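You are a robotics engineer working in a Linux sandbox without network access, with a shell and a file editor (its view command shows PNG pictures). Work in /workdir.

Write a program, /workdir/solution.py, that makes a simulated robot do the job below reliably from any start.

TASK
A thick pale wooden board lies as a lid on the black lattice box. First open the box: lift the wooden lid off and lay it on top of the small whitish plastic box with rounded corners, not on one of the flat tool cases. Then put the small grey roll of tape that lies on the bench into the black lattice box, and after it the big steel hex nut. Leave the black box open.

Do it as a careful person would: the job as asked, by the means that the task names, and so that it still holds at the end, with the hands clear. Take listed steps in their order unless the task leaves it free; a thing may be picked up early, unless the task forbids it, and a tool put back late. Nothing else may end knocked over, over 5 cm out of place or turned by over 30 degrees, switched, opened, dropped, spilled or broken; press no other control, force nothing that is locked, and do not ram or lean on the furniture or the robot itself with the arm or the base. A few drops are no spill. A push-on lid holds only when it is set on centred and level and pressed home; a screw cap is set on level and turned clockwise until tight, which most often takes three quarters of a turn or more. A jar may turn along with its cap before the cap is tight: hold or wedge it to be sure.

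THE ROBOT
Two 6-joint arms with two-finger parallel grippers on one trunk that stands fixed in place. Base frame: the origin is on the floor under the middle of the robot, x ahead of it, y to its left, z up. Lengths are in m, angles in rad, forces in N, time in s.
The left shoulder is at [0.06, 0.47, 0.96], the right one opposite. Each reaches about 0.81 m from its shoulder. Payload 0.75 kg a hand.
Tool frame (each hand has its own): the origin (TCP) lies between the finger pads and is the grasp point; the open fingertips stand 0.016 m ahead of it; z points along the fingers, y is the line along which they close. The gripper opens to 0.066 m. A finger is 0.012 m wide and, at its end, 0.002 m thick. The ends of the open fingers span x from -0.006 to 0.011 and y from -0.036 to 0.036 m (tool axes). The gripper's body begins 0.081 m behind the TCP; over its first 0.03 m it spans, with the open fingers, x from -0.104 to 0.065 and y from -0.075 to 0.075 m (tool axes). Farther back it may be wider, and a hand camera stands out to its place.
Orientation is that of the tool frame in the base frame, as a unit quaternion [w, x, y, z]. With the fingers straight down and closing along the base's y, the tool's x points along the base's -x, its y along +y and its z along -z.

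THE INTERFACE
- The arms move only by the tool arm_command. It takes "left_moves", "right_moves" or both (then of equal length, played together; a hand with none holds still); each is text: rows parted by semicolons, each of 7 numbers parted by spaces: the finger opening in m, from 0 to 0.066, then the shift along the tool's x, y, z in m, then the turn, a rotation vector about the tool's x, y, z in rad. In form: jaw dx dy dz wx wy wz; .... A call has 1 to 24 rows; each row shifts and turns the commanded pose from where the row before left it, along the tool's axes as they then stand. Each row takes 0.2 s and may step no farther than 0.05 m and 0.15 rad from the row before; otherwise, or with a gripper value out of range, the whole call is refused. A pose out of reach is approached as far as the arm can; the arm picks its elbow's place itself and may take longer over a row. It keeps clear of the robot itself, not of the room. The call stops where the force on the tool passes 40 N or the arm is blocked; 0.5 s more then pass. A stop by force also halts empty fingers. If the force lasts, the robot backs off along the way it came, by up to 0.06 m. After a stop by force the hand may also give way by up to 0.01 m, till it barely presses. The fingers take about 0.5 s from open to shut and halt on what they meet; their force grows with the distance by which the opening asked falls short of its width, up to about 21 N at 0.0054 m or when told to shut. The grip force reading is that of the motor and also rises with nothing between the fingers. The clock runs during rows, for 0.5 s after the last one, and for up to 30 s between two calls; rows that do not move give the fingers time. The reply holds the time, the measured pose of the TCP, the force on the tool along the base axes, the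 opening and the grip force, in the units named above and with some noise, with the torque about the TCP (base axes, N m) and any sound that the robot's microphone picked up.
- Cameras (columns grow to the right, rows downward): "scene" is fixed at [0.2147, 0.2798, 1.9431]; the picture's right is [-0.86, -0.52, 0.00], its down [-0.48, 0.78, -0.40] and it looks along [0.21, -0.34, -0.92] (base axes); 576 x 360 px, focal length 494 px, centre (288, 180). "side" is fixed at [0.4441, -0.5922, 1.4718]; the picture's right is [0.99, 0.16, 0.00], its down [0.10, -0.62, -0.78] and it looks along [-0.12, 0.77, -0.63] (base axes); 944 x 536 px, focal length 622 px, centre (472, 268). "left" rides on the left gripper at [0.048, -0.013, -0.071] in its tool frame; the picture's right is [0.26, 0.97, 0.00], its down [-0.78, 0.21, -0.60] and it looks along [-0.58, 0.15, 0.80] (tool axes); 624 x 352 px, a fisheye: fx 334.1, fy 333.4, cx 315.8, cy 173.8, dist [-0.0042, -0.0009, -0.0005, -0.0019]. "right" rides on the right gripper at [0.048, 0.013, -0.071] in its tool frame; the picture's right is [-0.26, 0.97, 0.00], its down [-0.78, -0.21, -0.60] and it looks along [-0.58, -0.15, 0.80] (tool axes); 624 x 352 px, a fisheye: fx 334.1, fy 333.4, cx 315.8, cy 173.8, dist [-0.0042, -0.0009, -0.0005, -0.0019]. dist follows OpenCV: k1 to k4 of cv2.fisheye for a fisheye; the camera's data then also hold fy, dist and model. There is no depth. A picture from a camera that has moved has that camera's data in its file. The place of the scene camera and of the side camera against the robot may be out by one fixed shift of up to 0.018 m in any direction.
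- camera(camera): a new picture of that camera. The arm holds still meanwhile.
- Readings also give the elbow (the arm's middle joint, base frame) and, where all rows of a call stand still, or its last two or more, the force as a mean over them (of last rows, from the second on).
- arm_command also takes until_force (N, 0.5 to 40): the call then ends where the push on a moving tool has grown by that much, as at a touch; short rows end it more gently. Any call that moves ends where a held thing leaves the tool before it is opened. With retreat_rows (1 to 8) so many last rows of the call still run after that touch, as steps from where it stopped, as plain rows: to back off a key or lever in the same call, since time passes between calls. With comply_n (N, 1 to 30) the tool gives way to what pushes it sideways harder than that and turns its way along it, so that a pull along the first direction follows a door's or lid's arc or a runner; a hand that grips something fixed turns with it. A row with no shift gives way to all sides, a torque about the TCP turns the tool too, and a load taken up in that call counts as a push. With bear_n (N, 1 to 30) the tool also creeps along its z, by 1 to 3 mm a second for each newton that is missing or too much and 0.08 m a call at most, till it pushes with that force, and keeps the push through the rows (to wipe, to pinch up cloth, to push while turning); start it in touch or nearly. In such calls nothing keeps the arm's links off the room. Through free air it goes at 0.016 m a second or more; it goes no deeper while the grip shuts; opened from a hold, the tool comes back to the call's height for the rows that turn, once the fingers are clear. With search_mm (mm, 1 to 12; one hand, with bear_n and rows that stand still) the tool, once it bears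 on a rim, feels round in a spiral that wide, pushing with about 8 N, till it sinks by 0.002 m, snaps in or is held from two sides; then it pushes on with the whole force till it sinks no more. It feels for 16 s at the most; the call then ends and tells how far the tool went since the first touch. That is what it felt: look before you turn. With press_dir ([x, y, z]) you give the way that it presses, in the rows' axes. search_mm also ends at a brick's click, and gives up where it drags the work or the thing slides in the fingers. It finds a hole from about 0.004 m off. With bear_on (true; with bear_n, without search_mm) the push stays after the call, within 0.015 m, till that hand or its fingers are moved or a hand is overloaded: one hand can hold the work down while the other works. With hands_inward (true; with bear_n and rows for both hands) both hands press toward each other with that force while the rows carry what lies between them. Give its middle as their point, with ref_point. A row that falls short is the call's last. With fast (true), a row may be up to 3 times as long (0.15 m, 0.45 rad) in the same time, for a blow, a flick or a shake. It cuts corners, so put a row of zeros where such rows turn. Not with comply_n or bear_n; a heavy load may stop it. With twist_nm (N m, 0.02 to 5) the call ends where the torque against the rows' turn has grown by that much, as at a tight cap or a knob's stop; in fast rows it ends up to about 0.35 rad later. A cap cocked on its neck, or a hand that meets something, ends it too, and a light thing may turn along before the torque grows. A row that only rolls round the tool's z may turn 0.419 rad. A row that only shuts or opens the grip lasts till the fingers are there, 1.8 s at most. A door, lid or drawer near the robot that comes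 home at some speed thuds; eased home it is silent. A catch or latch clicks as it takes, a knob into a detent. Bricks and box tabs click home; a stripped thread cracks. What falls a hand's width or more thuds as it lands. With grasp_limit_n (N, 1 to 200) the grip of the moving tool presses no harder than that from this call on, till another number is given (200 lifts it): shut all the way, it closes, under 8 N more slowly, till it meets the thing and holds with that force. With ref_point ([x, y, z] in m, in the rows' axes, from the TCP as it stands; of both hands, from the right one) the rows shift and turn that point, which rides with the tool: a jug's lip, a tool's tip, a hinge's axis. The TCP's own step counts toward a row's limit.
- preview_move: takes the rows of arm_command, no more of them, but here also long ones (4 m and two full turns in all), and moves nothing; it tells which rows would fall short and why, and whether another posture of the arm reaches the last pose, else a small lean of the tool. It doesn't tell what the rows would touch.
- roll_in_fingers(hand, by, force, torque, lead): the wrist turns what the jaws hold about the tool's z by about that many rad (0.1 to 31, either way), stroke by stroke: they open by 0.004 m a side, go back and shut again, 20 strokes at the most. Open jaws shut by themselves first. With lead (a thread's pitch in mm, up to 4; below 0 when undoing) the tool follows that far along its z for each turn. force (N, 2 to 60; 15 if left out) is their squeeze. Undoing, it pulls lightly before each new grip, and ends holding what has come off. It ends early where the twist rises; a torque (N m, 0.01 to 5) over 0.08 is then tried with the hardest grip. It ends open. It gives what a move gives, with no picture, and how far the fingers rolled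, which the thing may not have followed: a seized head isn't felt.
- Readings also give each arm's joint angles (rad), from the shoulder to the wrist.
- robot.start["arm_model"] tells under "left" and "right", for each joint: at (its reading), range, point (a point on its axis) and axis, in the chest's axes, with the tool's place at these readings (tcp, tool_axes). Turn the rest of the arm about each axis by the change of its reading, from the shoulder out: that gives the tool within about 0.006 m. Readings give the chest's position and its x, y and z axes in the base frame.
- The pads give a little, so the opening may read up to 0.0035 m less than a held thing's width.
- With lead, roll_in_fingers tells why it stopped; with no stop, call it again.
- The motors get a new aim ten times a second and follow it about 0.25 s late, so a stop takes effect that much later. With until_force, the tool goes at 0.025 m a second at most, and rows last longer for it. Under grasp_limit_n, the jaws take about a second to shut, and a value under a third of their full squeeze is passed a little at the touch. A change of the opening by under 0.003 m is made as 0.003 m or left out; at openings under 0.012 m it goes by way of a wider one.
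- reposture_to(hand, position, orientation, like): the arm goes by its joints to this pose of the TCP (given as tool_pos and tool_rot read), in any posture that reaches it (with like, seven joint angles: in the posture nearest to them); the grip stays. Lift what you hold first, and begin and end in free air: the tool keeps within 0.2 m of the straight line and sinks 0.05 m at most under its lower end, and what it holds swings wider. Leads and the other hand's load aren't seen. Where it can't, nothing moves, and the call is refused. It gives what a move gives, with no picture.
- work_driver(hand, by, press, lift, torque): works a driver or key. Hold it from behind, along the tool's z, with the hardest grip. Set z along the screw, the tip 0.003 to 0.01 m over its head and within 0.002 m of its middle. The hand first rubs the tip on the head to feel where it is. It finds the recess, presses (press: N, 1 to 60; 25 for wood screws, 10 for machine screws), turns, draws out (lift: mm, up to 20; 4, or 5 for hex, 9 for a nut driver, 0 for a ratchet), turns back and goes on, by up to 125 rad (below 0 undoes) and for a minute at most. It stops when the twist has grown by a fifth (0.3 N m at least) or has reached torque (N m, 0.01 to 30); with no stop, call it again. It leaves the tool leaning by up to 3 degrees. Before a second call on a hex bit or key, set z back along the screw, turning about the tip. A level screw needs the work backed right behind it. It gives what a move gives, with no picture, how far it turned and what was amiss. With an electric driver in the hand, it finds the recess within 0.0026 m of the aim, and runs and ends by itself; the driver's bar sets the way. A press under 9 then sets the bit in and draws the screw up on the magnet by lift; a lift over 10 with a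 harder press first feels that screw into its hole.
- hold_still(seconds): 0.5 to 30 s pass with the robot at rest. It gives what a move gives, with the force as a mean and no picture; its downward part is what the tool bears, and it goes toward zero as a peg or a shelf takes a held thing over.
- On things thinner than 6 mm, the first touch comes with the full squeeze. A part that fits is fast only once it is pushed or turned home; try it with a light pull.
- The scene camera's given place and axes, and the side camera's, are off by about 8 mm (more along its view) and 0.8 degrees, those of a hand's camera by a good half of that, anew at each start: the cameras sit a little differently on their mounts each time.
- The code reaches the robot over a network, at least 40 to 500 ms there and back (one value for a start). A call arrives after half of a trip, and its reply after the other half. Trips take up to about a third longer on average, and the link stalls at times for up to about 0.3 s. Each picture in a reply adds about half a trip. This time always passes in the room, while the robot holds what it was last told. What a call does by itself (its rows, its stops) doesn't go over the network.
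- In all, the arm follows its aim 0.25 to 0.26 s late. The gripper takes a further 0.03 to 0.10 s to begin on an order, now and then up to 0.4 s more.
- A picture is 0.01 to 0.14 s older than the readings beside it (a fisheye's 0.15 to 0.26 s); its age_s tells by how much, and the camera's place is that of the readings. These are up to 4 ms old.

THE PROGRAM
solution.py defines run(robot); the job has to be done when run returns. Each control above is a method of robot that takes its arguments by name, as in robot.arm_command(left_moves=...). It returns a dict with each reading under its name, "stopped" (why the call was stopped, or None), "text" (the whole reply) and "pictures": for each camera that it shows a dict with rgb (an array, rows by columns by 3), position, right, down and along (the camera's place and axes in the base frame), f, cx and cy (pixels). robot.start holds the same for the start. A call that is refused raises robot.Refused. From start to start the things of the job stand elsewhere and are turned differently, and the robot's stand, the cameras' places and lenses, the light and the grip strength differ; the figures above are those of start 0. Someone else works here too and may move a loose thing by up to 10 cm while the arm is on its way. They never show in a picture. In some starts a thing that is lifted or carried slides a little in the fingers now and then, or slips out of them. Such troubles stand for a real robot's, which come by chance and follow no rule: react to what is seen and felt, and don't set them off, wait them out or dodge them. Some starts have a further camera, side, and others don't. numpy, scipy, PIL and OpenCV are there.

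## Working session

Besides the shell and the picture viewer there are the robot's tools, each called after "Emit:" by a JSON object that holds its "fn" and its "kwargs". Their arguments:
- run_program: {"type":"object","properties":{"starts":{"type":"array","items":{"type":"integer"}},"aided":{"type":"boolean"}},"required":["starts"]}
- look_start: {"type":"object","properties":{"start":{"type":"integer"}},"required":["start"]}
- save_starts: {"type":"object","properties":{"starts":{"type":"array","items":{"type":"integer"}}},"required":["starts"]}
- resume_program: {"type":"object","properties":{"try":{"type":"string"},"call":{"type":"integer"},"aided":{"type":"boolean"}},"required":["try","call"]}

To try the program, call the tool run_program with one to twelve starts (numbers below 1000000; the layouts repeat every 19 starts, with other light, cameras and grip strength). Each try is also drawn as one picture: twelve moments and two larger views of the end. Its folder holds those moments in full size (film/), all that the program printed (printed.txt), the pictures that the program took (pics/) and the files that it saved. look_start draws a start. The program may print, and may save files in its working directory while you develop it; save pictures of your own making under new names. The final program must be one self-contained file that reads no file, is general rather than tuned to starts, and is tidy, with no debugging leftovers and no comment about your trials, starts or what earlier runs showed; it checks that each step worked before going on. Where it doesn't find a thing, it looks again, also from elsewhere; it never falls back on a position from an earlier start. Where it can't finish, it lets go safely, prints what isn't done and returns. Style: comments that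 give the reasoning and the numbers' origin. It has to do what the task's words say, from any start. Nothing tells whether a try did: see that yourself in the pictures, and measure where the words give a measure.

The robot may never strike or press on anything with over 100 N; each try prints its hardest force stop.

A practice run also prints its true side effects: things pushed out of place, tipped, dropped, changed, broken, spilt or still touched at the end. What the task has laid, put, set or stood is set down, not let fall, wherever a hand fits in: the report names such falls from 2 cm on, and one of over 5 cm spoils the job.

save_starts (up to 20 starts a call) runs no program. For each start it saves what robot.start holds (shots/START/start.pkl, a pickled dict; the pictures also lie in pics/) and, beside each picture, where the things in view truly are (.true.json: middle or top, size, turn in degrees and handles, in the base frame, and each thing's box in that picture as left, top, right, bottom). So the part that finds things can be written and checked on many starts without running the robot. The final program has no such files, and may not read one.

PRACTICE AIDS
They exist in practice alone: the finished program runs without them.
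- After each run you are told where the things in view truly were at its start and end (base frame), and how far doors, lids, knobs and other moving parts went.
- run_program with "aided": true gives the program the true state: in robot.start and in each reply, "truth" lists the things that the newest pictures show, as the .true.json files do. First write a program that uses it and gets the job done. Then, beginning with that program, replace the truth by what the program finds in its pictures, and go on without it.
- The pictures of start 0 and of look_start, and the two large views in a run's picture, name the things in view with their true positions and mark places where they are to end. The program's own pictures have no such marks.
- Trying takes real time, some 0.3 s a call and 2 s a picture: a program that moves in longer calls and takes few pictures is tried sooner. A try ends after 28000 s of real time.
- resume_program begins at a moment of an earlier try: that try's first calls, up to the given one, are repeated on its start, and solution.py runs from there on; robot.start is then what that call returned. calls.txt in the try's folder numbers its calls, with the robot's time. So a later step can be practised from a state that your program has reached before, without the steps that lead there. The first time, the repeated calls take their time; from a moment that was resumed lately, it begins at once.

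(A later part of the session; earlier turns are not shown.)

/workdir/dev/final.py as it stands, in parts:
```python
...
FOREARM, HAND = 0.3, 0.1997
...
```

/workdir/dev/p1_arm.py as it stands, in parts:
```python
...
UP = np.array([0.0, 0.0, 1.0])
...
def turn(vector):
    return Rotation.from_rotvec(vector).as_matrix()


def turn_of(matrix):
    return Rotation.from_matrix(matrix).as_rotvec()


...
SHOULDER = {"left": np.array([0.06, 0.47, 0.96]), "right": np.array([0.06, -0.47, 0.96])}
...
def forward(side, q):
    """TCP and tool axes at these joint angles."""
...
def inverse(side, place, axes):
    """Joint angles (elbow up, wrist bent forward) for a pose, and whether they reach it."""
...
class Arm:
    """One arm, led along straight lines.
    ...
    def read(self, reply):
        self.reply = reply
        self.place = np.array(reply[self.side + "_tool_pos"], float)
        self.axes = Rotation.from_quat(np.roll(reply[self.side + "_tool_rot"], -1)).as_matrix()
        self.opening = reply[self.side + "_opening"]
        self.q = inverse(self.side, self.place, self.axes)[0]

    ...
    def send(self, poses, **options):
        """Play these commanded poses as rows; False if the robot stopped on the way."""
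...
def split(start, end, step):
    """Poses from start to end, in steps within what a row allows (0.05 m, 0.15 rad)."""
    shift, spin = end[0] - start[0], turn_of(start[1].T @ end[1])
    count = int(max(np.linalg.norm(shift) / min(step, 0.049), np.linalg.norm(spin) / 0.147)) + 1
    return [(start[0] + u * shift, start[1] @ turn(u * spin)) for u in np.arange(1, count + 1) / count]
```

```bash
cd /workdir; cat dev/p4_plan.py; cat dev/p3_things.py; cat dev/p2_see.py
```

```text
# ---------------------------------------------------------------- room for the hand

def surface(low, high, spacing=0.012):
    """Points over the faces of a box."""
    lines = [np.linspace(a, b, int((b - a) / spacing) + 2) for a, b in zip(low, high)]
    grid = np.stack(np.meshgrid(*lines), -1).reshape(-1, 3)
    return grid[np.any((grid == low) | (grid == high), axis=1)]


# The right gripper in tool axes, within the bounds given for it: finger rail, motor and wrist, the
# big camera and the small one. The left gripper is its mirror image.
RIGHT_BODY = np.concatenate([surface([-0.022, -0.075, -0.105], [0.022, 0.075, -0.078]),
                             surface([-0.035, -0.035, -0.22], [0.035, 0.035, -0.105], 0.025),
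                             surface([-0.104, -0.025, -0.14], [-0.06, 0.025, -0.083], 0.015),
                             surface([-0.06, -0.015, -0.13], [-0.022, 0.015, -0.1], 0.015),
                             surface([0.03, 0.002, -0.09], [0.065, 0.024, -0.066])])
LEFT_BODY = RIGHT_BODY * [1, -1, 1]
PAD = np.array([0.004, 0.0, 0.0])   # middle of the pads, in tool axes


def finger(opening, sign, count=13):
    corners = finger_corners(opening, sign)
    return np.concatenate([np.linspace(corners[tip], corners[root], count)
                           for tip, root in ((0, 2), (0, 4), (1, 3), (1, 5))])


def fingers(opening):
    return np.r_[finger(opening, 1), finger(opening, -1)]


def room(points, boxes):
    """Least distance from the points to the boxes (middle, axes, half size); below 0 inside one."""
    least = 1.0
    for place, axes, half in boxes:
        out = np.abs((points - place) @ axes) - half
        least = min(least, (np.linalg.norm(np.maximum(out, 0), axis=1) + np.minimum(out.max(1), 0)).min())
    return least


def short(value, wanted):
    return max(wanted - value, 0.0)


def solids(*things):
    return [(t.place, t.axes, t.kind.half) for t in things if t is not None]


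def walls(box):
    """The four walls of the open black box, which are 0.005 m thick."""
    return [(box.place + box.axes @ (sign * np.array(middle)), box.axes, np.array(half)) for sign in (1, -1)
            for middle, half in (([0.099, 0, 0], [0.004, 0.07, 0.045]), ([0, 0.069, 0], [0.1, 0.004, 0.045]))]


def beyond(side, axes, *places):
    """0 if the arm reaches all these places, else a cost that grows with the miss."""
    cost = 0.0
    for place in places:
        q, reached = inverse(side, place, axes)
        if not reached:
            cost += 1 + short(STRETCH, np.linalg.norm(place - HAND * axes[:, 2] - SHOULDER[side]))
    return cost


def search(rate, low, high, count=500):
    """The plan that costs least, of those that rate(numbers) gives for numbers between low and high.

    Many random tries are followed by closer ones round the best. None if all are out of reach.
    """
    random = np.random.default_rng(0)
    tries, ranked = random.uniform(low, high, (count, len(low))), []
    for width in (0.1, 0.05, 0.03, 0.015, 0.007, 0):
        ranked = sorted(ranked + [(*rate(*numbers), numbers) for numbers in tries], key=lambda r: r[0])[:12]
        tries = np.repeat([r[2] for r in ranked], count // 36, 0)
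        tries = np.clip(tries + width * np.subtract(high, low) * random.standard_normal(tries.shape), low, high)
    return ranked[0][1] if ranked[0][0] < 1 else None


# ---------------------------------------------------------------- plans (costs are in m, or worth so many)

def plan_push(lid, along, travel):
    """Pose at which both open fingers of the left hand touch the lid's rear edge, to push it along.

    Two contacts side by side keep the lid square. A steep finger hooks best, so the hand leans
    no more than the reach asks for, and is turned so that both fingers still touch at once.
    """
    outward = along * np.sign(along @ (lid.place - SHOULDER["left"]))
    across = np.cross(UP, along)
    pair = [finger(OPEN, sign, 61) for sign in (1, -1)]

    def rate(tilt, lean, aside, dip):
        axes = turn(lean * along) @ tool_axes(np.arctan2(outward[1], outward[0]), tilt)
        top = dip + np.mean([(points @ axes[2]).min() for points in pair])
        for _ in range(3):
            under = [points[points @ axes[2] <= top] @ axes.T for points in pair]
            touches = [points[np.argmax(points @ along)] for points in under]
            line = touches[0] - touches[1]
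            axes = turn(UP * np.arctan(line @ along / (line @ across))) @ axes
        place = lid.place - board.half[1] * along + aside * across - np.mean(touches, 0)
        place[2] = lid.place[2] + board.half[2] - top
        return (beyond("left", axes, place - 0.011 * along, place + travel * along)
                + 0.05 * tilt + 0.04 * abs(lean) + 20 * aside**2 + 0.8 * (0.022 - dip)
                + short(room(place + LEFT_BODY @ axes.T, solids(lid)), 0.01)), (place, axes)

    return search(rate, [0.15, -0.2, -0.012, 0.015], [0.75, 0.2, 0.012, 0.022], 200)


def pinch_axes(azimuth, droop):
    """Fingers above and below the lid. They droop a little, so that the rail clears the clutter."""
    return tool_axes(azimuth, np.pi / 2 - droop, -np.pi / 2)


def plan_pinch(lid, box, others):
    """Pose of the right hand round the lid's overhang, and the level step that leads in to it.

    The fingers point at the lid's middle. Its weight prises them apart by the ratio of that lever
    to the length of pad on the lid (0.032 m at most), so they go in as far as the box lets them.
    """
    tips = fingers(OPEN)
    hand = np.r_[RIGHT_BODY, tips]

    def rate(azimuth, droop, lever, slant):
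        axes, ahead = pinch_axes(azimuth, droop), unit(azimuth)
        place = lid.place - (lever + TIP) * ahead - axes @ PAD
        depth = (board.half[:2] / np.maximum(np.abs(ahead @ lid.axes)[:2], 1e-6)).min() - lever
        # The way in begins where the fingers are clear of the lid's outline.
        inward = unit(azimuth + slant)
        outside = (np.abs((place + tips @ axes.T - lid.place - np.arange(0, 0.1, 0.002)[:, None, None] * inward) @ lid.axes)
                   - board.half)[..., :2].max(2).min(1) > 0.018
        step = (0.002 * np.argmax(outside) if outside.any() else 0.2) * inward
        swept = np.concatenate([place - u * step + hand @ axes.T for u in (0, 0.5, 1)])
        stretch = np.linalg.norm(place - HAND * axes[:, 2] - SHOULDER["right"])
        return (beyond("right", axes, place, place - step, place + 0.1 * UP)
                + 0.01 * lever / np.clip(depth, 0.001, 0.032) + 0.3 * short(depth, 0.036)
                + 3 * short(room(swept, solids(box)), 0.009) + short(room(swept, solids(*others)), 0.014)
                + 3 * short(room(place + RIGHT_BODY @ axes.T, solids(lid)), 0.01)
                + 0.1 * short(0.56, stretch) + 0.002 * abs(azimuth) + 0.03 * droop + 0.005 * abs(slant)), (place, axes, step)

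    return search(rate, [-0.5, 0.1, 0.041, -0.8], [1.2, 0.2, 0.08, 0.8], 400)


def plan_laying(hold, stand, box, smalls):
    """Pose of the right hand that lays the lid (hold: its pose in tool axes) on the white box.

    The lower finger has to stay beside the white box, which may keep the lid a little off its
    middle; the lid's own middle must stay well within the flat of the top, 0.104 by 0.074 m.
    Tall cartons fill the right end of the bench and may stand as near as 0.095 m to the white box.
    The lid is also kept away from the black box and the small things, to leave the hand room there.
    """
    cartons = [(np.array([0.57, min(stand.place[1] - 0.093, -0.265) - 0.2, 0.91]), np.eye(3), np.array([0.3, 0.2, 0.1]))]
    columns = [(place, axes, half + 0.2 * UP) for place, axes, half in solids(box, *smalls)]
    outline = along_edges(BOARD[:4], np.roll(BOARD[:4], -1, 0), 0.008)[0] @ hold.axes.T + hold.place
    tips = fingers(OPEN)

    def rate(azimuth, x, y):
        axes = pinch_axes(azimuth, 0.1)
        place = stand.place + stand.axes @ [x, y, white.half[2] + board.half[2]] - axes @ hold.place
        lid, body = place + outline @ axes.T, place + RIGHT_BODY @ axes.T
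        return (beyond("right", axes, place, place - 0.06 * unit(azimuth), place + 0.1 * UP)
                + np.hypot(x, y) + 3 * short(min(0.052 - abs(x), 0.037 - abs(y)), 0.021)
                + 3 * short(room(place + tips @ axes.T, solids(stand)), 0.002)
                + 3 * short(room(np.r_[lid, body], cartons), 0.005)
                + 3 * short(room(body, solids(box, *smalls)), 0.008) + 3 * short(room(lid, columns[:1]), 0.014)
                + sum(weight * short(room(lid, [column]), 0.035)
                      for column, weight in zip(columns, (0.2, 0.3, 1.2)))), (place, axes)

    return search(rate, [-0.8, -0.035, -0.025], [0.8, 0.035, 0.025])


def plan_grip(thing, boxes, cluttered):
    """Pose of the left hand on the tape (by its wall) or the nut (across two flats), and the opening.

    The choice is for room round the hand on its way in, an upright hand, and bare bench under
    the fingers; cluttered(points) tells what share of some places is not bare.
    """
    # The tape's wall is 0.01 m thick at a radius of 0.025 m; the nut is 0.026 m across.
    opening, radius, depth, most = (0.032, 0.025, 0.005, 0.55) if thing.kind is tape else (0.044, 0, 0.004, 0.8)
    hand = np.r_[LEFT_BODY, fingers(opening)]
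    swept = np.concatenate([hand - back * UP for back in (0, 0.03, 0.06, 0.1)])

    def rate(azimuth, side, tilt, lean):
        closing = unit(azimuth)
        spot = thing.place + np.sign(side) * radius * closing
        axes = turn(tilt * closing) @ np.c_[np.cross(closing, -UP), closing, -UP] @ turn([lean, 0, 0])
        # The tips end this far beyond the thing's middle; slanting ones have a lower corner.
        ahead = (depth - 0.004 * abs(np.sin(tilt)) - 0.012 * abs(lean)) / np.cos(tilt)
        place = spot - axes @ (PAD + (TIP - ahead) * UP)
        # Pads that meet the nut's flats a little askew turn it square as they shut.
        askew = (thing.kind is nut) * abs((azimuth - thing.yaw) % (np.pi / 3) - np.pi / 6)
        clear = min(room(place + swept @ axes.T, boxes), (place + LEFT_BODY @ axes.T)[:, 2].min() - BENCH - 0.012)
        return (beyond("left", axes, place + 0.01 * UP) + 3 * short(clear, 0.007) + 0.7 * short(clear, 0.02)
                + 0.012 * abs(tilt) + 0.05 * abs(lean) + 0.02 * askew + 0.1 * short(0.25, askew)
                + 0.008 * short(1.6, abs(inverse("left", place, axes)[0][5]))
                + 0.012 * cluttered(spot + np.outer([-1.1, -0.8, -0.5, 0.5, 0.8, 1.1], opening * closing))
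                ), (place, axes, opening)

    return search(rate, [-np.pi, -1, -most, -0.27], [np.pi, 1, most, 0.27], 900)


def plan_setting(hold, gripped, opening, box, boxes):
    """Pose of the left hand that stands what it holds on the floor of the black box.

    The hand keeps the slant that it gripped with where there is room, so that the thing lands flat.
    """
    hand = np.r_[LEFT_BODY, fingers(opening), hold.corners()]
    floor = box.place[2] - basket.half[2] + 0.004

    def rate(x, y, spin, tip_x, tip_y):
        axes = turn([tip_x, tip_y, 0]) @ turn(spin * UP) @ gripped
        place = box.place + box.axes @ [x, y, 0] - axes @ hold.place
        place[2] = floor - (hold.corners() @ axes[2]).min()
        clear = room(place + hand @ axes.T, walls(box) + boxes)
        # The tape goes toward one end, which leaves the other for the nut.
        return (beyond("left", axes, place + 0.01 * UP) + 3 * short(clear, 0.008) + short(clear, 0.016)
                + (0.03 if hold.kind is tape else 0.015) * np.hypot(tip_x, tip_y)
                + 0.003 * abs(inverse("left", place, axes)[0][5]) - (hold.kind is tape) * 0.15 * abs(x)), (place, axes)

    return search(rate, [-0.055, -0.025, -np.pi, -0.6, -0.6], [0.055, 0.025, np.pi, 0.6, 0.6], 900)


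# ---------------------------------------------------------------- the things and their looks

BENCH = 0.81    # height of the bench top


def ring(radius, height, count=24):
    angles = 2 * np.pi * np.arange(count) / count
    return np.c_[radius * np.cos(angles), radius * np.sin(angles), np.full(count, height)]


def rectangle(half_x, half_y, height, rounding=0.0):
    """Outline at a height, counter-clockwise from above like a ring."""
    arc = np.linspace(0, np.pi / 2, 4) if rounding else [0.0]
    return np.array([[sx * (half_x - rounding), sy * (half_y - rounding), height] + rounding * unit(a + k * np.pi / 2)
                     for k, (sx, sy) in enumerate([(1, 1), (-1, 1), (-1, -1), (1, -1)]) for a in arc])


def block(half_x, half_y, half_z):
    return np.r_[rectangle(half_x, half_y, half_z), rectangle(half_x, half_y, -half_z)]


def loops(outlines, spacing):
    """Edge points of closed outlines, each clockwise as seen round the side that counts as inside."""
    return along_edges(np.concatenate(outlines), np.concatenate([np.roll(o, -1, 0) for o in outlines]), spacing)


def paler_inside(inside, outside):
    """Pale wood is lighter and less red than the bench, and yellower than white paper."""
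    return np.maximum(np.maximum((outside - inside) @ [-1, 1, 0], (inside - outside)[..., 2] * (outside[..., 0] > 75)), 0)


def yellower_inside(inside, outside):
    return np.maximum(inside[..., 2] - outside[..., 2], 0) + 0.2 * any_contrast(inside, outside)


def greyer_inside(inside, outside):
    return np.maximum((outside - inside) @ [-0.4, 1, 1], 0)


def finger_corners(opening, sign):
    """A finger as a wedge in tool axes, from its tip to 0.06 m behind (read off the hand cameras)."""
    inner = opening / 2
    return np.array([[0.009, inner, TIP], [-0.0013, inner, TIP], [0.019, inner + 0.033, TIP - 0.06],
                     [-0.0227, inner + 0.0058, TIP - 0.06], [0.026, inner + 0.0058, TIP - 0.06],
                     [-0.0227, inner + 0.033, TIP - 0.06]]) * [1, sign, 1]


def finger_edges(opening):
    starts, ends = [], []
    for sign in (1, -1):
        a, b, c, d = finger_corners(opening, sign)[:4]
        chain = np.array([b + (d - b) * 2 / 3, b, a, a + (c - a) * 2 / 3])[::sign]
        starts += list(chain[:-1])
        ends += list(chain[1:])
    return along_edges(np.array(starts), np.array(ends), 0.0015)


BOARD = block(0.08, 0.07, 0.02)
BASKET = block(0.10, 0.07, 0.045)


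class Kind:
    """What one sort of thing looks like, in a frame at its middle."""

    def __init__(self, name, body, face, contrast, period, hole=None, outlined=None):
        self.name, self.body, self.contrast = name, body, contrast
        self.period = period        # it looks the same again after this turn; 0 if round
        self.half = np.abs(body).max(0)
        self.face = [face[::-1]] + ([] if hole is None else [hole])     # level outlines seen from above
        self.outlined = outlined    # corners of the part whose silhouette is matched instead
        self.spacing = self.half[0] / 14

    def edges(self, eye):
        return loops(self.face if self.outlined is None else [silhouette(self.outlined, eye)], self.spacing)


LID = np.r_[rectangle(0.067, 0.052, 0.0135), rectangle(0.065, 0.05, 0.032, 0.013),
            rectangle(0.061, 0.046, 0.041, 0.009), rectangle(0.052, 0.037, 0.045)]
board = Kind("board", BOARD, BOARD[:4], paler_inside, np.pi)
board_side = Kind("board", BOARD, BOARD[:4], yellower_inside, np.pi, outlined=BOARD)     # as seen from beside it
basket = Kind("black box", BASKET, rectangle(0.102, 0.072, 0.02), dark_inside, np.pi, outlined=BASKET)
white = Kind("white box", block(0.065, 0.05, 0.045), rectangle(0.067, 0.052, 0.026, 0.008), greyer_inside, np.pi, outlined=LID)
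tape = Kind("tape", np.r_[ring(0.03, 0.0175), ring(0.03, -0.0175)], ring(0.03, 0.0175), greyer_inside, 0,
            hole=ring(0.02, 0.0175))
nut = Kind("nut", np.r_[ring(0.015, 0.0065, 6), ring(0.015, -0.0065, 6)], ring(0.015, 0.0065, 6), greyer_inside,
           np.pi / 3, hole=ring(0.006, 0.0065))


def candidates(view, kind, height, low, high, count):
    """The likeliest (x, y, yaw) of a thing with its middle at this height, between two corners.

    The picture is laid flat on the plane of the thing's face, where that has its true size and
    shape whatever the camera, and the outline is tried at every place and turn.
    """
    cell = 0.001 if kind is nut else 0.002
    pad = int(np.hypot(*kind.half[:2]) / cell) + 3
    xs, ys = (np.arange(a - pad * cell, b + pad * cell, cell) for a, b in zip(low, high))
    grid = np.stack(np.meshgrid(xs, ys, [height + kind.face[0][0, 2]], indexing="ij"), -1)[:, :, 0]
    pixels = view.pixels(grid)
    flat, seen = view.colours(pixels), view.sees(pixels)
    maps = []
    for k in range(16):
        step = np.round(2.3 * unit(k * np.pi / 8)[:2]).astype(int)
        contrast = kind.contrast(np.roll(flat, step, (0, 1)), np.roll(flat, -step, (0, 1))).astype(np.float32)
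        known = np.roll(seen, step, (0, 1)) & np.roll(seen, -step, (0, 1))
        maps.append(np.where(known, contrast / (contrast + 8), 0.25).astype(np.float32))
    points, directions = loops(kind.face, 2.5 * kind.spacing)
    facing = np.arctan2(directions[:, 0], -directions[:, 1])
    best = np.zeros((len(xs) - 2 * pad, len(ys) - 2 * pad), np.float32)
    best_yaw = best.copy()
    for yaw in np.arange(0, kind.period + 1e-3, 2 * cell / np.hypot(*kind.half[:2])):
        total = np.zeros_like(best)
        for (i, j), angle in zip(np.round((points @ turn([0, 0, yaw]).T)[:, :2] / cell).astype(int) + pad, facing + yaw):
            total += maps[round(angle * 8 / np.pi) % 16][i:i + best.shape[0], j:j + best.shape[1]]
        best_yaw[total > best] = yaw
        best = np.maximum(best, total)
    found = []
    for _ in range(count):
        i, j = np.unravel_index(best.argmax(), best.shape)
        found.append((xs[i + pad], ys[j + pad], best_yaw[i, j], best[i, j] / len(points)))
        cv2.circle(best, (int(j), int(i)), int(0.6 * kind.half[1] / cell), 0, -1)
    return found


class Thing:
    """One thing at a place."""

    def __init__(self, kind, place, axes, score=0.0, share=0.0):
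        self.kind, self.place, self.score, self.share = kind, np.array(place, float), score, share
        self.axes = axes if np.ndim(axes) else turn([0, 0, axes])
        self.yaw = np.arctan2(self.axes[1, 0], self.axes[0, 0])

    def corners(self):
        return self.place + self.kind.body @ self.axes.T

    def local(self, point):
        return (point - self.place) @ self.axes

    def moved(self, shift, rotation=np.eye(3)):
        """The thing turned about the origin of its frame, then shifted."""
        return Thing(self.kind, shift + rotation @ self.place, rotation @ self.axes, self.score, self.share)


def fit(view, guess, shift, rise, yaw, tilt, kind=None):
    """The thing as the picture has it, near a guess that is unsure by so many m and rad."""
    kind = kind or guess.kind

    def place(numbers):
        return guess.place + numbers[:3], turn(numbers[3:]) @ guess.axes

    scale = view.picture["f"] / np.linalg.norm(guess.place - view.eye)
    reach = int(np.clip(2.5 * scale * max(shift, yaw * kind.half[0]), 5, 70))
    numbers, score, share = match_edges(view, kind.edges, place, [shift, shift, rise, tilt, tilt, yaw],
                                        kind.contrast, (reach, max(reach // 3, 4), 4))
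    return Thing(guess.kind, *place(numbers), score, share)


def at_height(view, thing, height):
    """The thing slid along the line of sight to its known height, and laid level."""
    ray = thing.place - view.eye
    return Thing(thing.kind, view.eye + ray * (height - view.eye[2]) / ray[2], thing.yaw, thing.score, thing.share)


def face_colours(view, thing, scale):
    """Colours on the thing's face outline, drawn at this scale round its middle."""
    points = loops(thing.kind.face[:1], thing.kind.spacing)[0] * [scale, scale, 1]
    pixels = view.pixels(thing.place + points @ thing.axes.T)
    return view.colours(pixels)[view.sees(pixels)]


def locate(view, kind, height, low, high, expected=None):
    """Things of a kind with their middle at about this height, between two corners; the likeliest first.

    The score joins that of the flat search with that of the fit, where hidden edges count as weak.
    """
    guesses = [Thing(kind, [x, y, height], yaw, score) for x, y, yaw, score in candidates(view, kind, height, low, high, 5)]
    found = []
    for guess in guesses + ([Thing(kind, expected.place, expected.yaw, 0.6)] if expected else []):
        thing = fit(view, guess, 0.005, 0.008, 0.3 if kind is nut else 0.07, 0.01)
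        thing.score = (guess.score + thing.score * thing.share + 0.25 * (1 - thing.share)) / 2
        found.append(thing)
    return sorted(found, key=lambda thing: -thing.score)


# ---------------------------------------------------------------- pictures

class View:
    """A picture (as Lab colours) with the camera that took it."""

    def __init__(self, picture):
        self.picture = picture
        self.eye = np.array(picture["position"], float)
        self.axes = np.array([picture["right"], picture["down"], picture["along"]], float)
        rgb = cv2.GaussianBlur(picture["rgb"].astype(np.float32) / 255, (0, 0), 0.7)
        self.lab = cv2.cvtColor(rgb, cv2.COLOR_RGB2Lab)
        self.clear = np.zeros(rgb.shape[:2], np.uint8)     # 1 where nothing known is in the way
        self.clear[2:-2, 2:-2] = 1
        self.pivot = self.eye

    def pixels(self, points):
        p, c = self.picture, (points - self.eye) @ self.axes.T
        if p.get("model") == "fisheye":
            radius = np.hypot(c[..., 0], c[..., 1]) + 1e-9
            angle = np.minimum(np.arctan2(radius, c[..., 2]), 1.5)
            scale = angle * np.polyval([*p["dist"][::-1], 1], angle**2) / radius
        else:
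            scale = 1 / np.maximum(c[..., 2], 1e-3)
        return c[..., :2] * scale[..., None] * [p["f"], p.get("fy", p["f"])] + [p["cx"] - 0.5, p["cy"] - 0.5]

    def colours(self, pixels):
        return lookup(self.lab, pixels)

    def sees(self, pixels):
        return lookup(self.clear, pixels, cv2.INTER_NEAREST) > 0

    def cover(self, corners):
        """Mark the picture as hidden by the convex body with these corners."""
        rim = silhouette(corners, self.eye)
        points = along_edges(rim, np.roll(rim, -1, 0), 0.006)[0]
        outline = [self.pixels(points).round().astype(np.int32)]
        cv2.fillPoly(self.clear, outline, 0)
        cv2.polylines(self.clear, outline, True, 0, 5)


def lookup(image, pixels, how=cv2.INTER_LINEAR):
    grid = pixels.astype(np.float32).reshape(len(pixels), -1, 2)
    return cv2.remap(image, grid, None, how).reshape(pixels.shape[:-1] + image.shape[2:])


def silhouette(corners, eye):
    """Those corners of a convex body that outline it for this eye, clockwise as seen."""
    rays = corners - eye
    rays /= np.linalg.norm(rays, axis=1)[:, None]
    ahead = rays.mean(0) / np.linalg.norm(rays.mean(0))
    across = np.linalg.svd(ahead[None])[2][1]
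    flat = rays @ np.array([across, np.cross(ahead, across)]).T / np.maximum(rays @ ahead, 0.02)[:, None]
    return corners[cv2.convexHull(flat.astype(np.float32), returnPoints=False)[:, 0]]


def along_edges(starts, ends, spacing):
    """Points spread along these edges, and the edges' directions there."""
    lengths = np.linalg.norm(ends - starts, axis=1) + 1e-9
    total = np.cumsum(lengths)
    marks = np.arange(spacing / 2, total[-1], spacing)
    edge = np.searchsorted(total, marks)
    directions = (ends - starts)[edge] / lengths[edge, None]
    return ends[edge] - directions * (total[edge] - marks)[:, None], directions


def match_edges(view, edges, place, spread, contrast, reaches):
    """Find the few numbers for which a model's edges lie on edges of the picture.

    place(numbers) gives the model's position and axes, spread says how unsure each number is,
    and edges(eye) gives points and directions of the edges that show from an eye in the model's
    frame. Each round reads the contrast across every edge point, up to reach pixels to both sides,
    and then tries thousands of changes of the numbers against that table, closing in on the best.
    Returns the numbers, the mean edge score there (0 to 1) and the share of edge points in view.
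    """
    random = np.random.default_rng(0)
    spread = np.asarray(spread, float)
    numbers, score, share = np.zeros(len(spread)), 0.0, 0.0
    for reach in reaches:
        position, axes = place(numbers)
        points, directions = edges((view.eye - position) @ axes)
        pixels = view.pixels(position + points @ axes.T)
        tangent = view.pixels(position + (points + 1e-4 * directions) @ axes.T) - pixels
        tangent /= np.linalg.norm(tangent, axis=1)[:, None] + 1e-12
        outward = tangent[:, ::-1] * [1, -1]
        offsets = np.arange(-reach - 2, reach + 2.1, 0.5)
        probes = pixels[:, None] + offsets[:, None] * outward[:, None]
        seen = view.sees(probes)
        share = seen[:, len(offsets) // 2].mean()
        if seen.any(1).sum() < 8:
            return numbers, 0.0, share
        colours = sum(view.colours(probes + k * tangent[:, None]) for k in (-1.5, 0, 1.5)) / 3
        strength = contrast(colours[:, :-4], colours[:, 4:]).astype(np.float32) * (seen[:, :-4] & seen[:, 4:])
        # Strong edges count alike, yet keep their peak; hidden places count as a weak edge.
        table = strength / (cv2.dilate(strength, np.ones((1, 9))) + 4.0)
        table[~(seen[:, :-4] & seen[:, 4:])] = 0.25
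        slopes = []
        for change in np.diag(spread) * 0.01:
            position, axes = place(numbers + change)
            slopes.append(((view.pixels(position + points @ axes.T) - pixels) * outward).sum(1) * 100)
        slopes = np.array(slopes)[:, seen.any(1)]
        table, seen = table[seen.any(1)], seen[seen.any(1), 2:-2]
        rows = np.arange(len(table))
        mean = np.zeros(len(spread))
        scatter = np.linalg.inv(np.eye(len(spread)) + slopes @ slopes.T / len(rows) * (1.5 / reach)**2)
        for _ in range(12):
            blur = np.sqrt(np.mean((scatter @ slopes) * slopes) * len(spread))
            soft = cv2.GaussianBlur(table, (0, 1), max(0.25 * blur, 0.3) * 2)
            tries = mean + random.standard_normal((3000, len(spread))) @ np.linalg.cholesky(scatter).T
            columns = np.clip(2 * (tries @ slopes + reach) + 0.5, 0, table.shape[1] - 1).astype(int)
            value = soft[rows, columns].mean(1) - 0.004 * ((numbers / spread + tries)**2).sum(1)
            best = tries[np.argsort(value)[-40:]]
            mean, scatter = best.mean(0), 0.75 * np.cov(best.T) + 0.25 * scatter
        columns = np.clip(2 * (mean @ slopes + reach) + 0.5, 0, table.shape[1] - 1).astype(int)
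        score = (table[rows, columns] * seen[rows, columns]).sum() / max(seen[rows, columns].sum(), 1)
        numbers = numbers + mean * spread
    return numbers, score, share


def any_contrast(inside, outside):
    return np.linalg.norm((outside - inside) * [1, 1.5, 1.5], axis=-1)


def dark_inside(inside, outside):
    return np.maximum(outside[..., 0] - inside[..., 0], 0)
```

```bash
cd /workdir/dev; cat > t14.py <<'E'
import pickle,sys,glob,numpy as np
exec(open('p1_arm.py').read())
np.set_printoptions(precision=2,suppress=True,linewidth=220)
def jac(side,q):
    p0,R0=forward(side,q); J=np.zeros((6,6))
    for i in range(6):
        d=np.zeros(6); d[i]=1e-5; p,R=forward(side,q+d); J[:3,i]=(p-p0)/1e-5; J[3:,i]=turn_of(R@R0.T)/1e-5
    return J
def pose(r,side): return np.array(r[side+'_tool_pos']),Rotation.from_quat(np.roll(r[side+'_tool_rot'],-1)).as_matrix()
if __name__=='__main__':
  log,fits=pickle.load(open(glob.glob('../runs/%s_*/log.pkl'%sys.argv[1])[0],'rb'))
  aim={s:pose(log[0][2],s) for s in('left','right')}; lastq={s:inverse(s,*aim[s])[0] for s in aim}
  for i,(n,kw,r) in enumerate(log):
    if n!='arm_command': continue
    for s in aim:
        if s+'_moves' not in kw: continue
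        p,R=aim[s]
        for row in kw[s+'_moves'].split(';'):
            v=np.array(row.split(),float); p=p+R@v[1:4]; R=R@turn(v[4:])
        aim[s]=pose(r,s) if r['stopped'] else (p,R)
        q=np.array(r[s+'_joint angles'])[[0,1,3,4,5,6]]; qc=inverse(s,*aim[s])[0]; qm=inverse(s,*pose(r,s))[0]
        tau=jac(s,qm).T@np.r_[r[s+'_wrist_force'],r[s+'_ft_torque']]
        if len(sys.argv)<3 or s[0]==sys.argv[2]: print(i,s[0],'S' if r['stopped'] else ' ','dq',np.round((qm-lastq[s])*1000).astype(int),'lag',np.round((qc-qm)*1000).astype(int),'tau',tau,'F',np.round(r[s+'_wrist_force']).astype(int))
        lastq[s]=qm
E
python t14.py 017
```

```text
1 l   dq [1340 -420  426  -15    5  880] lag [-20   3 -17  15   0 -19] tau [-0.44  0.18  3.3  -0.38  2.16 -0.03] F [-7 -6 -6]
2 r   dq [   2   43 -116   -4   80    0] lag [ -2  16 -16   4   9   0] tau [-0.14  3.68  6.69 -0.01  5.53 -0.04] F [-14 -27 -17]
3 r   dq [-1481 -1212  1270    29   -70 -1122] lag [ 51   9 -22 -24  13  43] tau [0.23 0.15 3.86 0.22 1.07 0.07] F [ -6   5 -12]
5 l   dq [-1078   717  -575    12  -266   -43] lag [-4  2 -2  6  2 -2] tau [0.08 1.9  5.64 0.15 3.42 0.  ] F [-15  10 -10]
7 l   dq [  47  555 -622  147 -117 -510] lag [ 3  0  0  6 -6 -2] tau [ 1.2   3.78  6.36 -0.03  5.67 -0.01] F [-24  15  -8]
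8 l   dq [  21   96    0   -2 -106    7] lag [ 1  3  0  6 -4 -4] tau [-0.25 -2.51 -1.24  0.11  0.15 -0.01] F [0 0 5]
9 l   dq [ -95 -369  698   49 -286 -151] lag [ -6 -32  11   2  -4  -3] tau [-0.07 -1.4  -6.37  0.36 -4.14 -0.05] F [ 20 -13   2]
10 l   dq [  13   15 -208  -25  183   52] lag [  1 -34   9   3  -8  -3] tau [-0.01  3.9   3.14 -0.24  0.76 -0.02] F [-3  2 -8]
11 l   dq [   3   46 -478   -5  362   59] lag [-3 -5 12  6 -6 -4] tau [ 0.15  4.21  6.84 -0.29  5.83 -0.05] F [-24  14 -15]
12 l   dq [ 1091 -1093  1193  -179   224   582] lag [-25 -14   3  20   3 -21] tau [-0.04 -0.15 -3.14 -0.18 -1.82 -0.02] F [7 3 7]
14 r   dq [1309  405 -335  -50 -100  252] lag [  3  23 -14  -2   0  -1] tau [-0.41  1.25  4.76 -0.25  2.7   0.02] F [ -6 -10 -10]
16 r   dq [  487   885  -293 -1652  -882   108] lag [ -7   7   3 -11 -11   8] tau [-2.54 -1.91  1.77  0.96  2.96  0.12] F [ -4 -17   0]
17 r   dq [ -6   5  -5 -14 -20  -7] lag [-4  5  6 -9 -2 15] tau [-1.31 -1.67  1.21  0.64  2.13  0.05] F [ -4 -13   1]
18 r   dq [  -8  163  106 -199   60  337] lag [ 1 10 14  0  4 11] tau [ 1.08 -3.1  -2.55 -0.95 -0.43  0.05] F [1 5 5]
19 r   dq [ 11  10 -14  17  -3 -13] lag [ 1  4  6 -6 -7 16] tau [-3.11 -2.88  1.24  0.92  3.05  0.04] F [ -3 -17   5]
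20 r   dq [ -5   1   1 -18  -7  16] lag [ -3 -36   8   2  -4   1] tau [ 3.74  4.67 -0.92 -0.74 -3.75  0.04] F [ 4 22 -8]
21 r   dq [-2 -9  1 11  1 -2] lag [ -2 -34   7   3  -5  -1] tau [ 3.5   5.38 -0.28 -0.67 -3.5  -0.06] F [ 3 20 -9]
23 r   dq [   5   38   -4 -109  -20   23] lag [ 5 11 -7  2 -7  9] tau [-3.24 -2.97  1.47  1.11  3.21  0.01] F [ -4 -19   6]
24 r   dq [  5   6 -15   3  -1   0] lag [ 4 11 -5  0 -5  8] tau [-3.29 -3.36  1.54  0.94  3.52 -0.09] F [ -4 -22   6]
26 r   dq [ -91  111 -242   39 -144 -115] lag [-1  9 -5  4 -4  2] tau [-3.22 -3.48  1.19  0.7   3.63 -0.05] F [ -7 -24   6]
28 r   dq [ 10  30 -66  57   6 -67] lag [  5  12 -11  16  11  -8] tau [-4.06 -3.49  1.15  0.63  3.27 -0.08] F [ -5 -25   6]
29 r   dq [  1   2 -12  11   5 -16] lag [ 4 10  1  5  6  9] tau [-2.06 -2.86  0.08 -0.16  2.24 -0.1 ] F [ -4 -15   4]
30 r S dq [  2 -10  12  13   5  -4] lag [0 0 0 0 0 0] tau [ 0.76  0.39 -0.85 -0.45 -0.98 -0.08] F [ 3  8 -1]
33 r S dq [ -59 -267  514   37  280  190] lag [0 0 0 0 0 0] tau [-3.22  1.94  5.27  2.99  2.39  0.05] F [ -8 -20  -2]
36 r S dq [-14   0  74  15  20  27] lag [0 0 0 0 0 0] tau [-3.4   2.37  5.35  2.72  2.06 -0.11] F [ -6 -18  -2]
39 r S dq [-2 -5 45 15 14 10] lag [0 0 0 0 0 0] tau [-3.15 -0.08  4.96  2.72  2.5  -0.19] F [ -9 -21   4]
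42 r S dq [-22 -18 101 -28  -3  62] lag [0 0 0 0 0 0] tau [-3.9   0.49  4.07  2.23  2.12 -0.11] F [ -4 -16   2]
43 r S dq [  8 -25  -7  79 -24 -85] lag [0 0 0 0 0 0] tau [-0.25 -0.05  0.02  0.2  -0.48  0.09] F [1 0 0]
44 r   dq [-381 -994 -137 1745  726 -450] lag [-17 -10  13  15  -1   8] tau [ 0.29 -0.21 -4.18  0.11 -2.66 -0.03] F [ 7 10  9]
45 r   dq [-1213  -332   262    31   100  -250] lag [ 19   9  -2 -16   0  24] tau [0.2  0.3  3.27 0.22 1.69 0.05] F [-6  4 -8]
47 r   dq [1285  415 -309  -61 -113  241] lag [-15  19  -5  13  -7  -9] tau [-0.24  1.21  4.8  -0.12  2.67  0.02] F [ -6  -9 -10]
49 r   dq [-1296  -414   320    61    99  -246] lag [ 20  16  -7 -17   3  29] tau [0.21 0.14 3.83 0.21 1.52 0.04] F [ -7   4 -11]
50 l   dq [-1499   388  -278    43  -106  -275] lag [ -5  17 -21  -2   8   1] tau [ 0.19  0.69  4.52  0.09  3.05 -0.03] F [-7 11 -7]
52 l   dq [1497 -355  251  -47  126  280] lag [-26   3 -14  17   1 -21] tau [-0.26  0.42  3.48 -0.12  1.7  -0.01] F [-6 -5 -8]
```

```bash
cd /workdir/dev; python - <<'E'
s=open('t14.py').read()
s=s.replace("tau=jac(s,qm).T@np.r_[r[s+'_wrist_force'],r[s+'_ft_torque']]","F=np.array(r[s+'_wrist_force']); tau=(jac(s,qm).T@np.r_[F,np.cross(-HAND*pose(r,s)[1][:,2],F)])[:3]")
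s=s.replace("'tau',tau,","'q2 %.2f tau'%qm[2],tau,")
open('t14.py','w').write(s)
E
python t14.py 017; ls ../runs
```

```text
1 l   dq [1340 -420  426  -15    5  880] lag [-20   3 -17  15   0 -19] q2 1.77 tau [-0.44 -1.98  1.13] F [-7 -6 -6]
2 r   dq [   2   43 -116   -4   80    0] lag [ -2  16 -16   4   9   0] q2 0.60 tau [-0.17 -1.86  1.16] F [-14 -27 -17]
3 r   dq [-1481 -1212  1270    29   -70 -1122] lag [ 51   9 -22 -24  13  43] q2 1.87 tau [ 0.28 -0.92  2.78] F [ -6   5 -12]
5 l   dq [-1078   717  -575    12  -266   -43] lag [-4  2 -2  6  2 -2] q2 1.20 tau [ 0.08 -1.53  2.21] F [-15  10 -10]
7 l   dq [  47  555 -622  147 -117 -510] lag [ 3  0  0  6 -6 -2] q2 0.58 tau [ 0.4  -1.83  0.75] F [-24  15  -8]
8 l   dq [  21   96    0   -2 -106    7] lag [ 1  3  0  6 -4 -4] q2 0.58 tau [-0.31 -2.65 -1.38] F [0 0 5]
9 l   dq [ -95 -369  698   49 -286 -151] lag [ -6 -32  11   2  -4  -3] q2 1.27 tau [ 0.54  2.71 -2.26] F [ 20 -13   2]
10 l   dq [  13   15 -208  -25  183   52] lag [  1 -34   9   3  -8  -3] q2 1.07 tau [-0.09  3.15  2.38] F [-3  2 -8]
11 l   dq [   3   46 -478   -5  362   59] lag [-3 -5 12  6 -6 -4] q2 0.59 tau [-0.67 -1.53  1.09] F [-24  14 -15]
12 l   dq [ 1091 -1093  1193  -179   224   582] lag [-25 -14   3  20   3 -21] q2 1.78 tau [-0.08  1.67 -1.32] F [7 3 7]
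14 r   dq [1309  405 -335  -50 -100  252] lag [  3  23 -14  -2   0  -1] q2 1.53 tau [-0.32 -1.46  2.05] F [ -6 -10 -10]
16 r   dq [  487   885  -293 -1652  -882   108] lag [ -7   7   3 -11 -11   8] q2 1.24 tau [ 0.61 -2.16  1.53] F [ -4 -17   0]
17 r   dq [ -6   5  -5 -14 -20  -7] lag [-4  5  6 -9 -2 15] q2 1.23 tau [ 0.95 -1.84  1.04] F [ -4 -13   1]
18 r   dq [  -8  163  106 -199   60  337] lag [ 1 10 14  0  4 11] q2 1.34 tau [ 0.03 -2.57 -2.03] F [1 5 5]
19 r   dq [ 11  10 -14  17  -3 -13] lag [ 1  4  6 -6 -7 16] q2 1.33 tau [-0.03 -2.53  1.59] F [ -3 -17   5]
20 r   dq [ -5   1   1 -18  -7  16] lag [ -3 -36   8   2  -4   1] q2 1.33 tau [ 0.22  4.02 -1.57] F [ 4 22 -8]
21 r   dq [-2 -9  1 11  1 -2] lag [ -2 -34   7   3  -5  -1] q2 1.33 tau [ 0.25  4.69 -0.97] F [ 3 20 -9]
23 r   dq [   5   38   -4 -109  -20   23] lag [ 5 11 -7  2 -7  9] q2 1.32 tau [ 0.06 -2.39  2.05] F [ -4 -19   6]
24 r   dq [  5   6 -15   3  -1   0] lag [ 4 11 -5  0 -5  8] q2 1.31 tau [ 0.16 -2.67  2.23] F [ -4 -22   6]
26 r   dq [ -91  111 -242   39 -144 -115] lag [-1  9 -5  4 -4  2] q2 1.07 tau [ 0.35 -2.84  1.83] F [ -7 -24   6]
28 r   dq [ 10  30 -66  57   6 -67] lag [  5  12 -11  16  11  -8] q2 1.00 tau [-0.77 -3.14  1.5 ] F [ -5 -25   6]
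29 r   dq [  1   2 -12  11   5 -16] lag [ 4 10  1  5  6  9] q2 0.99 tau [-0.18 -2.18  0.76] F [ -4 -15   4]
30 r S dq [  2 -10  12  13   5  -4] lag [0 0 0 0 0 0] q2 1.00 tau [-0.36  0.4  -0.84] F [ 3  8 -1]
33 r S dq [ -59 -267  514   37  280  190] lag [0 0 0 0 0 0] q2 1.51 tau [0.74 1.14 4.47] F [ -8 -20  -2]
36 r S dq [-14   0  74  15  20  27] lag [0 0 0 0 0 0] q2 1.59 tau [0.17 1.48 4.45] F [ -6 -18  -2]
39 r S dq [-2 -5 45 15 14 10] lag [0 0 0 0 0 0] q2 1.63 tau [ 0.73 -0.95  4.09] F [ -9 -21   4]
42 r S dq [-22 -18 101 -28  -3  62] lag [0 0 0 0 0 0] q2 1.73 tau [-0.69 -0.1   3.48] F [ -4 -16   2]
43 r S dq [  8 -25  -7  79 -24 -85] lag [0 0 0 0 0 0] q2 1.73 tau [-0.41 -0.13 -0.06] F [1 0 0]
44 r   dq [-381 -994 -137 1745  726 -450] lag [-17 -10  13  15  -1   8] q2 1.59 tau [ 0.25  2.45 -1.52] F [ 7 10  9]
45 r   dq [-1213  -332   262    31   100  -250] lag [ 19   9  -2 -16   0  24] q2 1.85 tau [ 0.2  -1.39  1.58] F [-6  4 -8]
47 r   dq [1285  415 -309  -61 -113  241] lag [-15  19  -5  13  -7  -9] q2 1.54 tau [-0.14 -1.47  2.12] F [ -6  -9 -10]
49 r   dq [-1296  -414   320    61    99  -246] lag [ 20  16  -7 -17   3  29] q2 1.86 tau [ 0.2  -1.38  2.3 ] F [ -7   4 -11]
50 l   dq [-1499   388  -278    43  -106  -275] lag [ -5  17 -21  -2   8   1] q2 1.50 tau [ 0.08 -2.36  1.47] F [-7 11 -7]
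52 l   dq [1497 -355  251  -47  126  280] lag [-26   3 -14  17   1 -21] q2 1.75 tau [-0.25 -1.28  1.77] F [-6 -5 -8]
002_start0
003_start16
004_start16
005_start16
006_start16
007_start16
008_start10
009_start16
010_start16
011_start16
012_start0
012_start6
015_start0
015_start6
016_start7
017_start7
```

View /workdir/runs/017_start7/film.png

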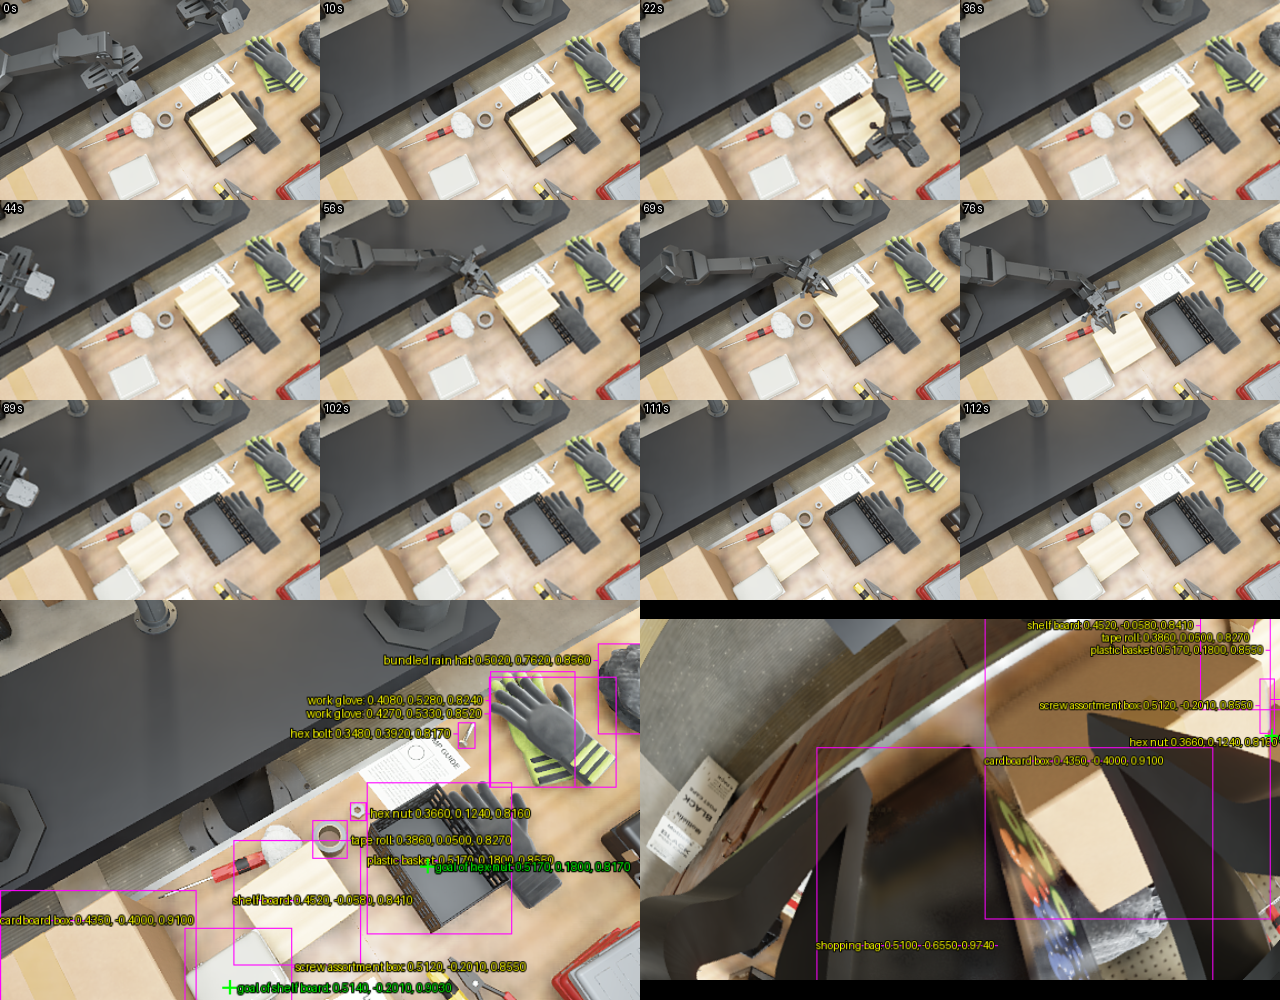

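```bash
cd /workdir; ls runs/017_start7 runs/017_start7/film; grep -n "lift\|jaw\|grip" runs/011_start16/printed.txt | cut -c1-200 | tail -30; tail -20 runs/017_start7/printed.txt | cut -c1-400
```

```text
runs/017_start7:
calls.txt
film
film.png
log.pkl
pics
printed.txt
solution.py

runs/017_start7/film:
00_0s.png
01_10s.png
02_22s.png
03_36s.png
04_44s.png
05_56s.png
06_69s.png
07_76s.png
08_89s.png
09_102s.png
10_111s.png
11_112s.png
3:71.4 left p [0.2605 0.1859 1.0439] err [ 0.5 -3.1  1.9] rot [ 0.4 -0.8  0.8] F [-0.2, -14.3, -4.6] jaw 0.0658 0.1
4:73.0 left p [0.2606 0.1844 0.9298] err [ 0.6 -4.6 11.8] rot [-1.  -1.2  0.1] F [-1.6, -1.5, 5.4] jaw 0.0658 0.0
5:75.3 left p [0.3198 0.188  0.9296] err [-0.2 -1.   7.6] rot [-0.6 -0.9  0.1] F [-4.4, 11.7, 4.8] jaw 0.0658 0.7
8:77.5 left p [0.321  0.1877 0.928 ] err [ 1.  -1.3  6. ] rot [-0.1 -0.6  0.1] F [-3.6, 8.6, 1.8] jaw 0.04 33.0
10:79.0 left p [0.3207 0.1896 0.9308] err [  0.7   0.6 -11.2] rot [2.3 0.5 0.5] F [1.5, -4.9, -22.8] jaw 0.0397 32.3
12:80.5 left p [0.3206 0.1899 0.9504] err [  0.6   0.9 -11.6] rot [2.5 0.6 0.5] F [-0.2, -2.9, -20.8] jaw 0.0397 32.4
14:82.3 left p [0.3204 0.1909 0.979 ] err [  0.4   1.9 -13. ] rot [2.7 0.7 0.6] F [-0.4, 0.8, -21.2] jaw 0.0397 32.5
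16:84.2 left p [0.3202 0.1906 1.0081] err [  0.2   1.6 -13.9] rot [2.7 0.8 0.7] F [0.0, -0.2, -21.8] jaw 0.0397 31.8
18:90.1 left p [0.3201 0.1893 1.01  ] err [  0.1   0.3 -12. ] rot [2.3 0.8 0.6] F [0.5, -4.5, -19.9] jaw 0.0397 32.0
      locate(next 0.45) white box [ 503 -166  858] yaw 87 tilt 0 score 0.58 share 0.66 true err [-5  5  3] yaw -1
right arm stopped: stopped in row 5 (right hand): the force on the tool passed its limit at 40 N (the readings are from after the stop); the commanded pose is now the measured one
  82.0 carry_lid r [403 -39 884] err [0 0 0] rot 0.0 F [ -4 -16   2] jaw 0.0398
right arm stopped: stopped in row 5 (right hand): the force on the tool passed its limit at 40 N (the readings are from after the stop); the commanded pose is now the measured one
  83.6 open_box  r [399 -40 886] err [0 0 0] rot 0.0 F [1 0 0] jaw 0.0399
  92.4 open_box  r [ 200 -517 1142] err [0 3 2] rot 2.2 F [-6  4 -8] jaw 0.0659
  [46] scene open_box board [452 -58 841]/93/9 white box [ 512 -201  855]/-88/0 tape [386  50 827]/-1/90
      locate(next 0.54) board [451 -62 941] yaw 2 tilt 0 score 0.55 share 1.00 true err [ -1  -4 100] yaw 89
  96.9 find      r [ 234 -249 1142] err [-6  1  2] rot 1.6 F [ -6  -9 -10] jaw 0.0659
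  [48] right find
      locate(next 0.48) board [ 413 -107  926] yaw 4 tilt 1 score 0.55 share 1.00 true err [-39 -49  85] yaw -89
 101.5 find      r [ 202 -519 1139] err [ 2  1 -1] rot 2.0 F [ -7   4 -11] jaw 0.0659
 105.8 find      l [ 236  201 1119] err [-5  1 -1] rot 1.5 F [-7 11 -7] jaw 0.066
  [51] left find
      locate(next 0.49) board [430  -7 926] yaw 93 tilt 1 score 0.51 share 1.00 true err [-22  51  85] yaw 0
 110.8 find      l [ 241  561 1139] err [ 1  1 -1] rot 1.6 F [-6 -5 -8] jaw 0.066
  [53] scene find
      locate(next 0.54) board [451 -62 941] yaw 2 tilt 0 score 0.54 share 1.00 true err [ -1  -4 100] yaw 89
Not done: the board is not to be seen
  [54] scene 
```

```bash
cd /workdir/dev; cat > e10.py <<'E'
np.set_printoptions(precision=2,suppress=True,linewidth=220)
def jac(side,q):
    p0,R0=forward(side,q); J=np.zeros((6,6))
    for i in range(6):
        d=np.zeros(6); d[i]=1e-5; p,R=forward(side,q+d); J[:3,i]=(p-p0)/1e-5; J[3:,i]=turn_of(R@R0.T)/1e-5
    return J
def run(robot):
    a=Arm(robot,'right'); a.jaw=0
    # commanded pose at call 29
    qc=a.q+np.array([4,10,1,5,6,9])*1e-3; a.aim=forward('right',qc)
    def go(dq,n,tag=''):
        nonlocal qc
        q0=a.q.copy()
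        ok=a.send([forward('right',qc+np.array(dq)*u) for u in np.arange(1,n+1)/n]); qc=qc+dq if ok else a.q.copy()
        F=np.array(a.reply['right_wrist_force']); tau=(jac('right',a.q).T@np.r_[F,np.cross(-HAND*a.axes[:,2],F)])[:3]
        print(tag,n,np.round(a.place*1000).astype(int),'dq',np.round((a.q-q0)*1000).astype(int),'lag',np.round((qc-a.q)*1000).astype(int),'q2 %.2f'%a.q[2],'tau',tau,'F',F,'%.0f'%np.linalg.norm(F),'T',a.reply['right_ft_torque'],'droop %.1f'%np.degrees(-a.axes[2,2]),a.opening)
        return ok
    def lift(dz,dr=0):
        p,R=forward('right',qc); w=p-HAND*R[:,2]-SHOULDER['right']; w[2]=0; w/=np.linalg.norm(w)
        return inverse('right',p+dz*UP+dr*w,R)[0]-qc
    for k in range(9): go(lift(0.012),6,'up')
    r=robot.camera(camera='scene'); print([ (t['name'],t['centre'],t['tilt']) for t in r['truth'] if t['name']=='shelf board'])
    for k in range(3): go(lift(0.0,-0.012),6,'in')
    for k in range(2): go(lift(0.0,-0.02),4,'in')
    for k in range(2): go(lift(0.0,-0.04),4,'in')
    r=robot.camera(camera='scene'); print([ (t['name'],t['centre'],t['tilt']) for t in r['truth'] if t['name']=='shelf board'])
    go(lift(0.03),6,'up'); go(lift(-0.03),6,'down'); go(lift(0.03),3,'up'); go(lift(-0.03),3,'down'); go(lift(0.04),2,'up'); 
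E
cat p1_arm.py e10.py > ../solution.py
```

```text
(no output)
```

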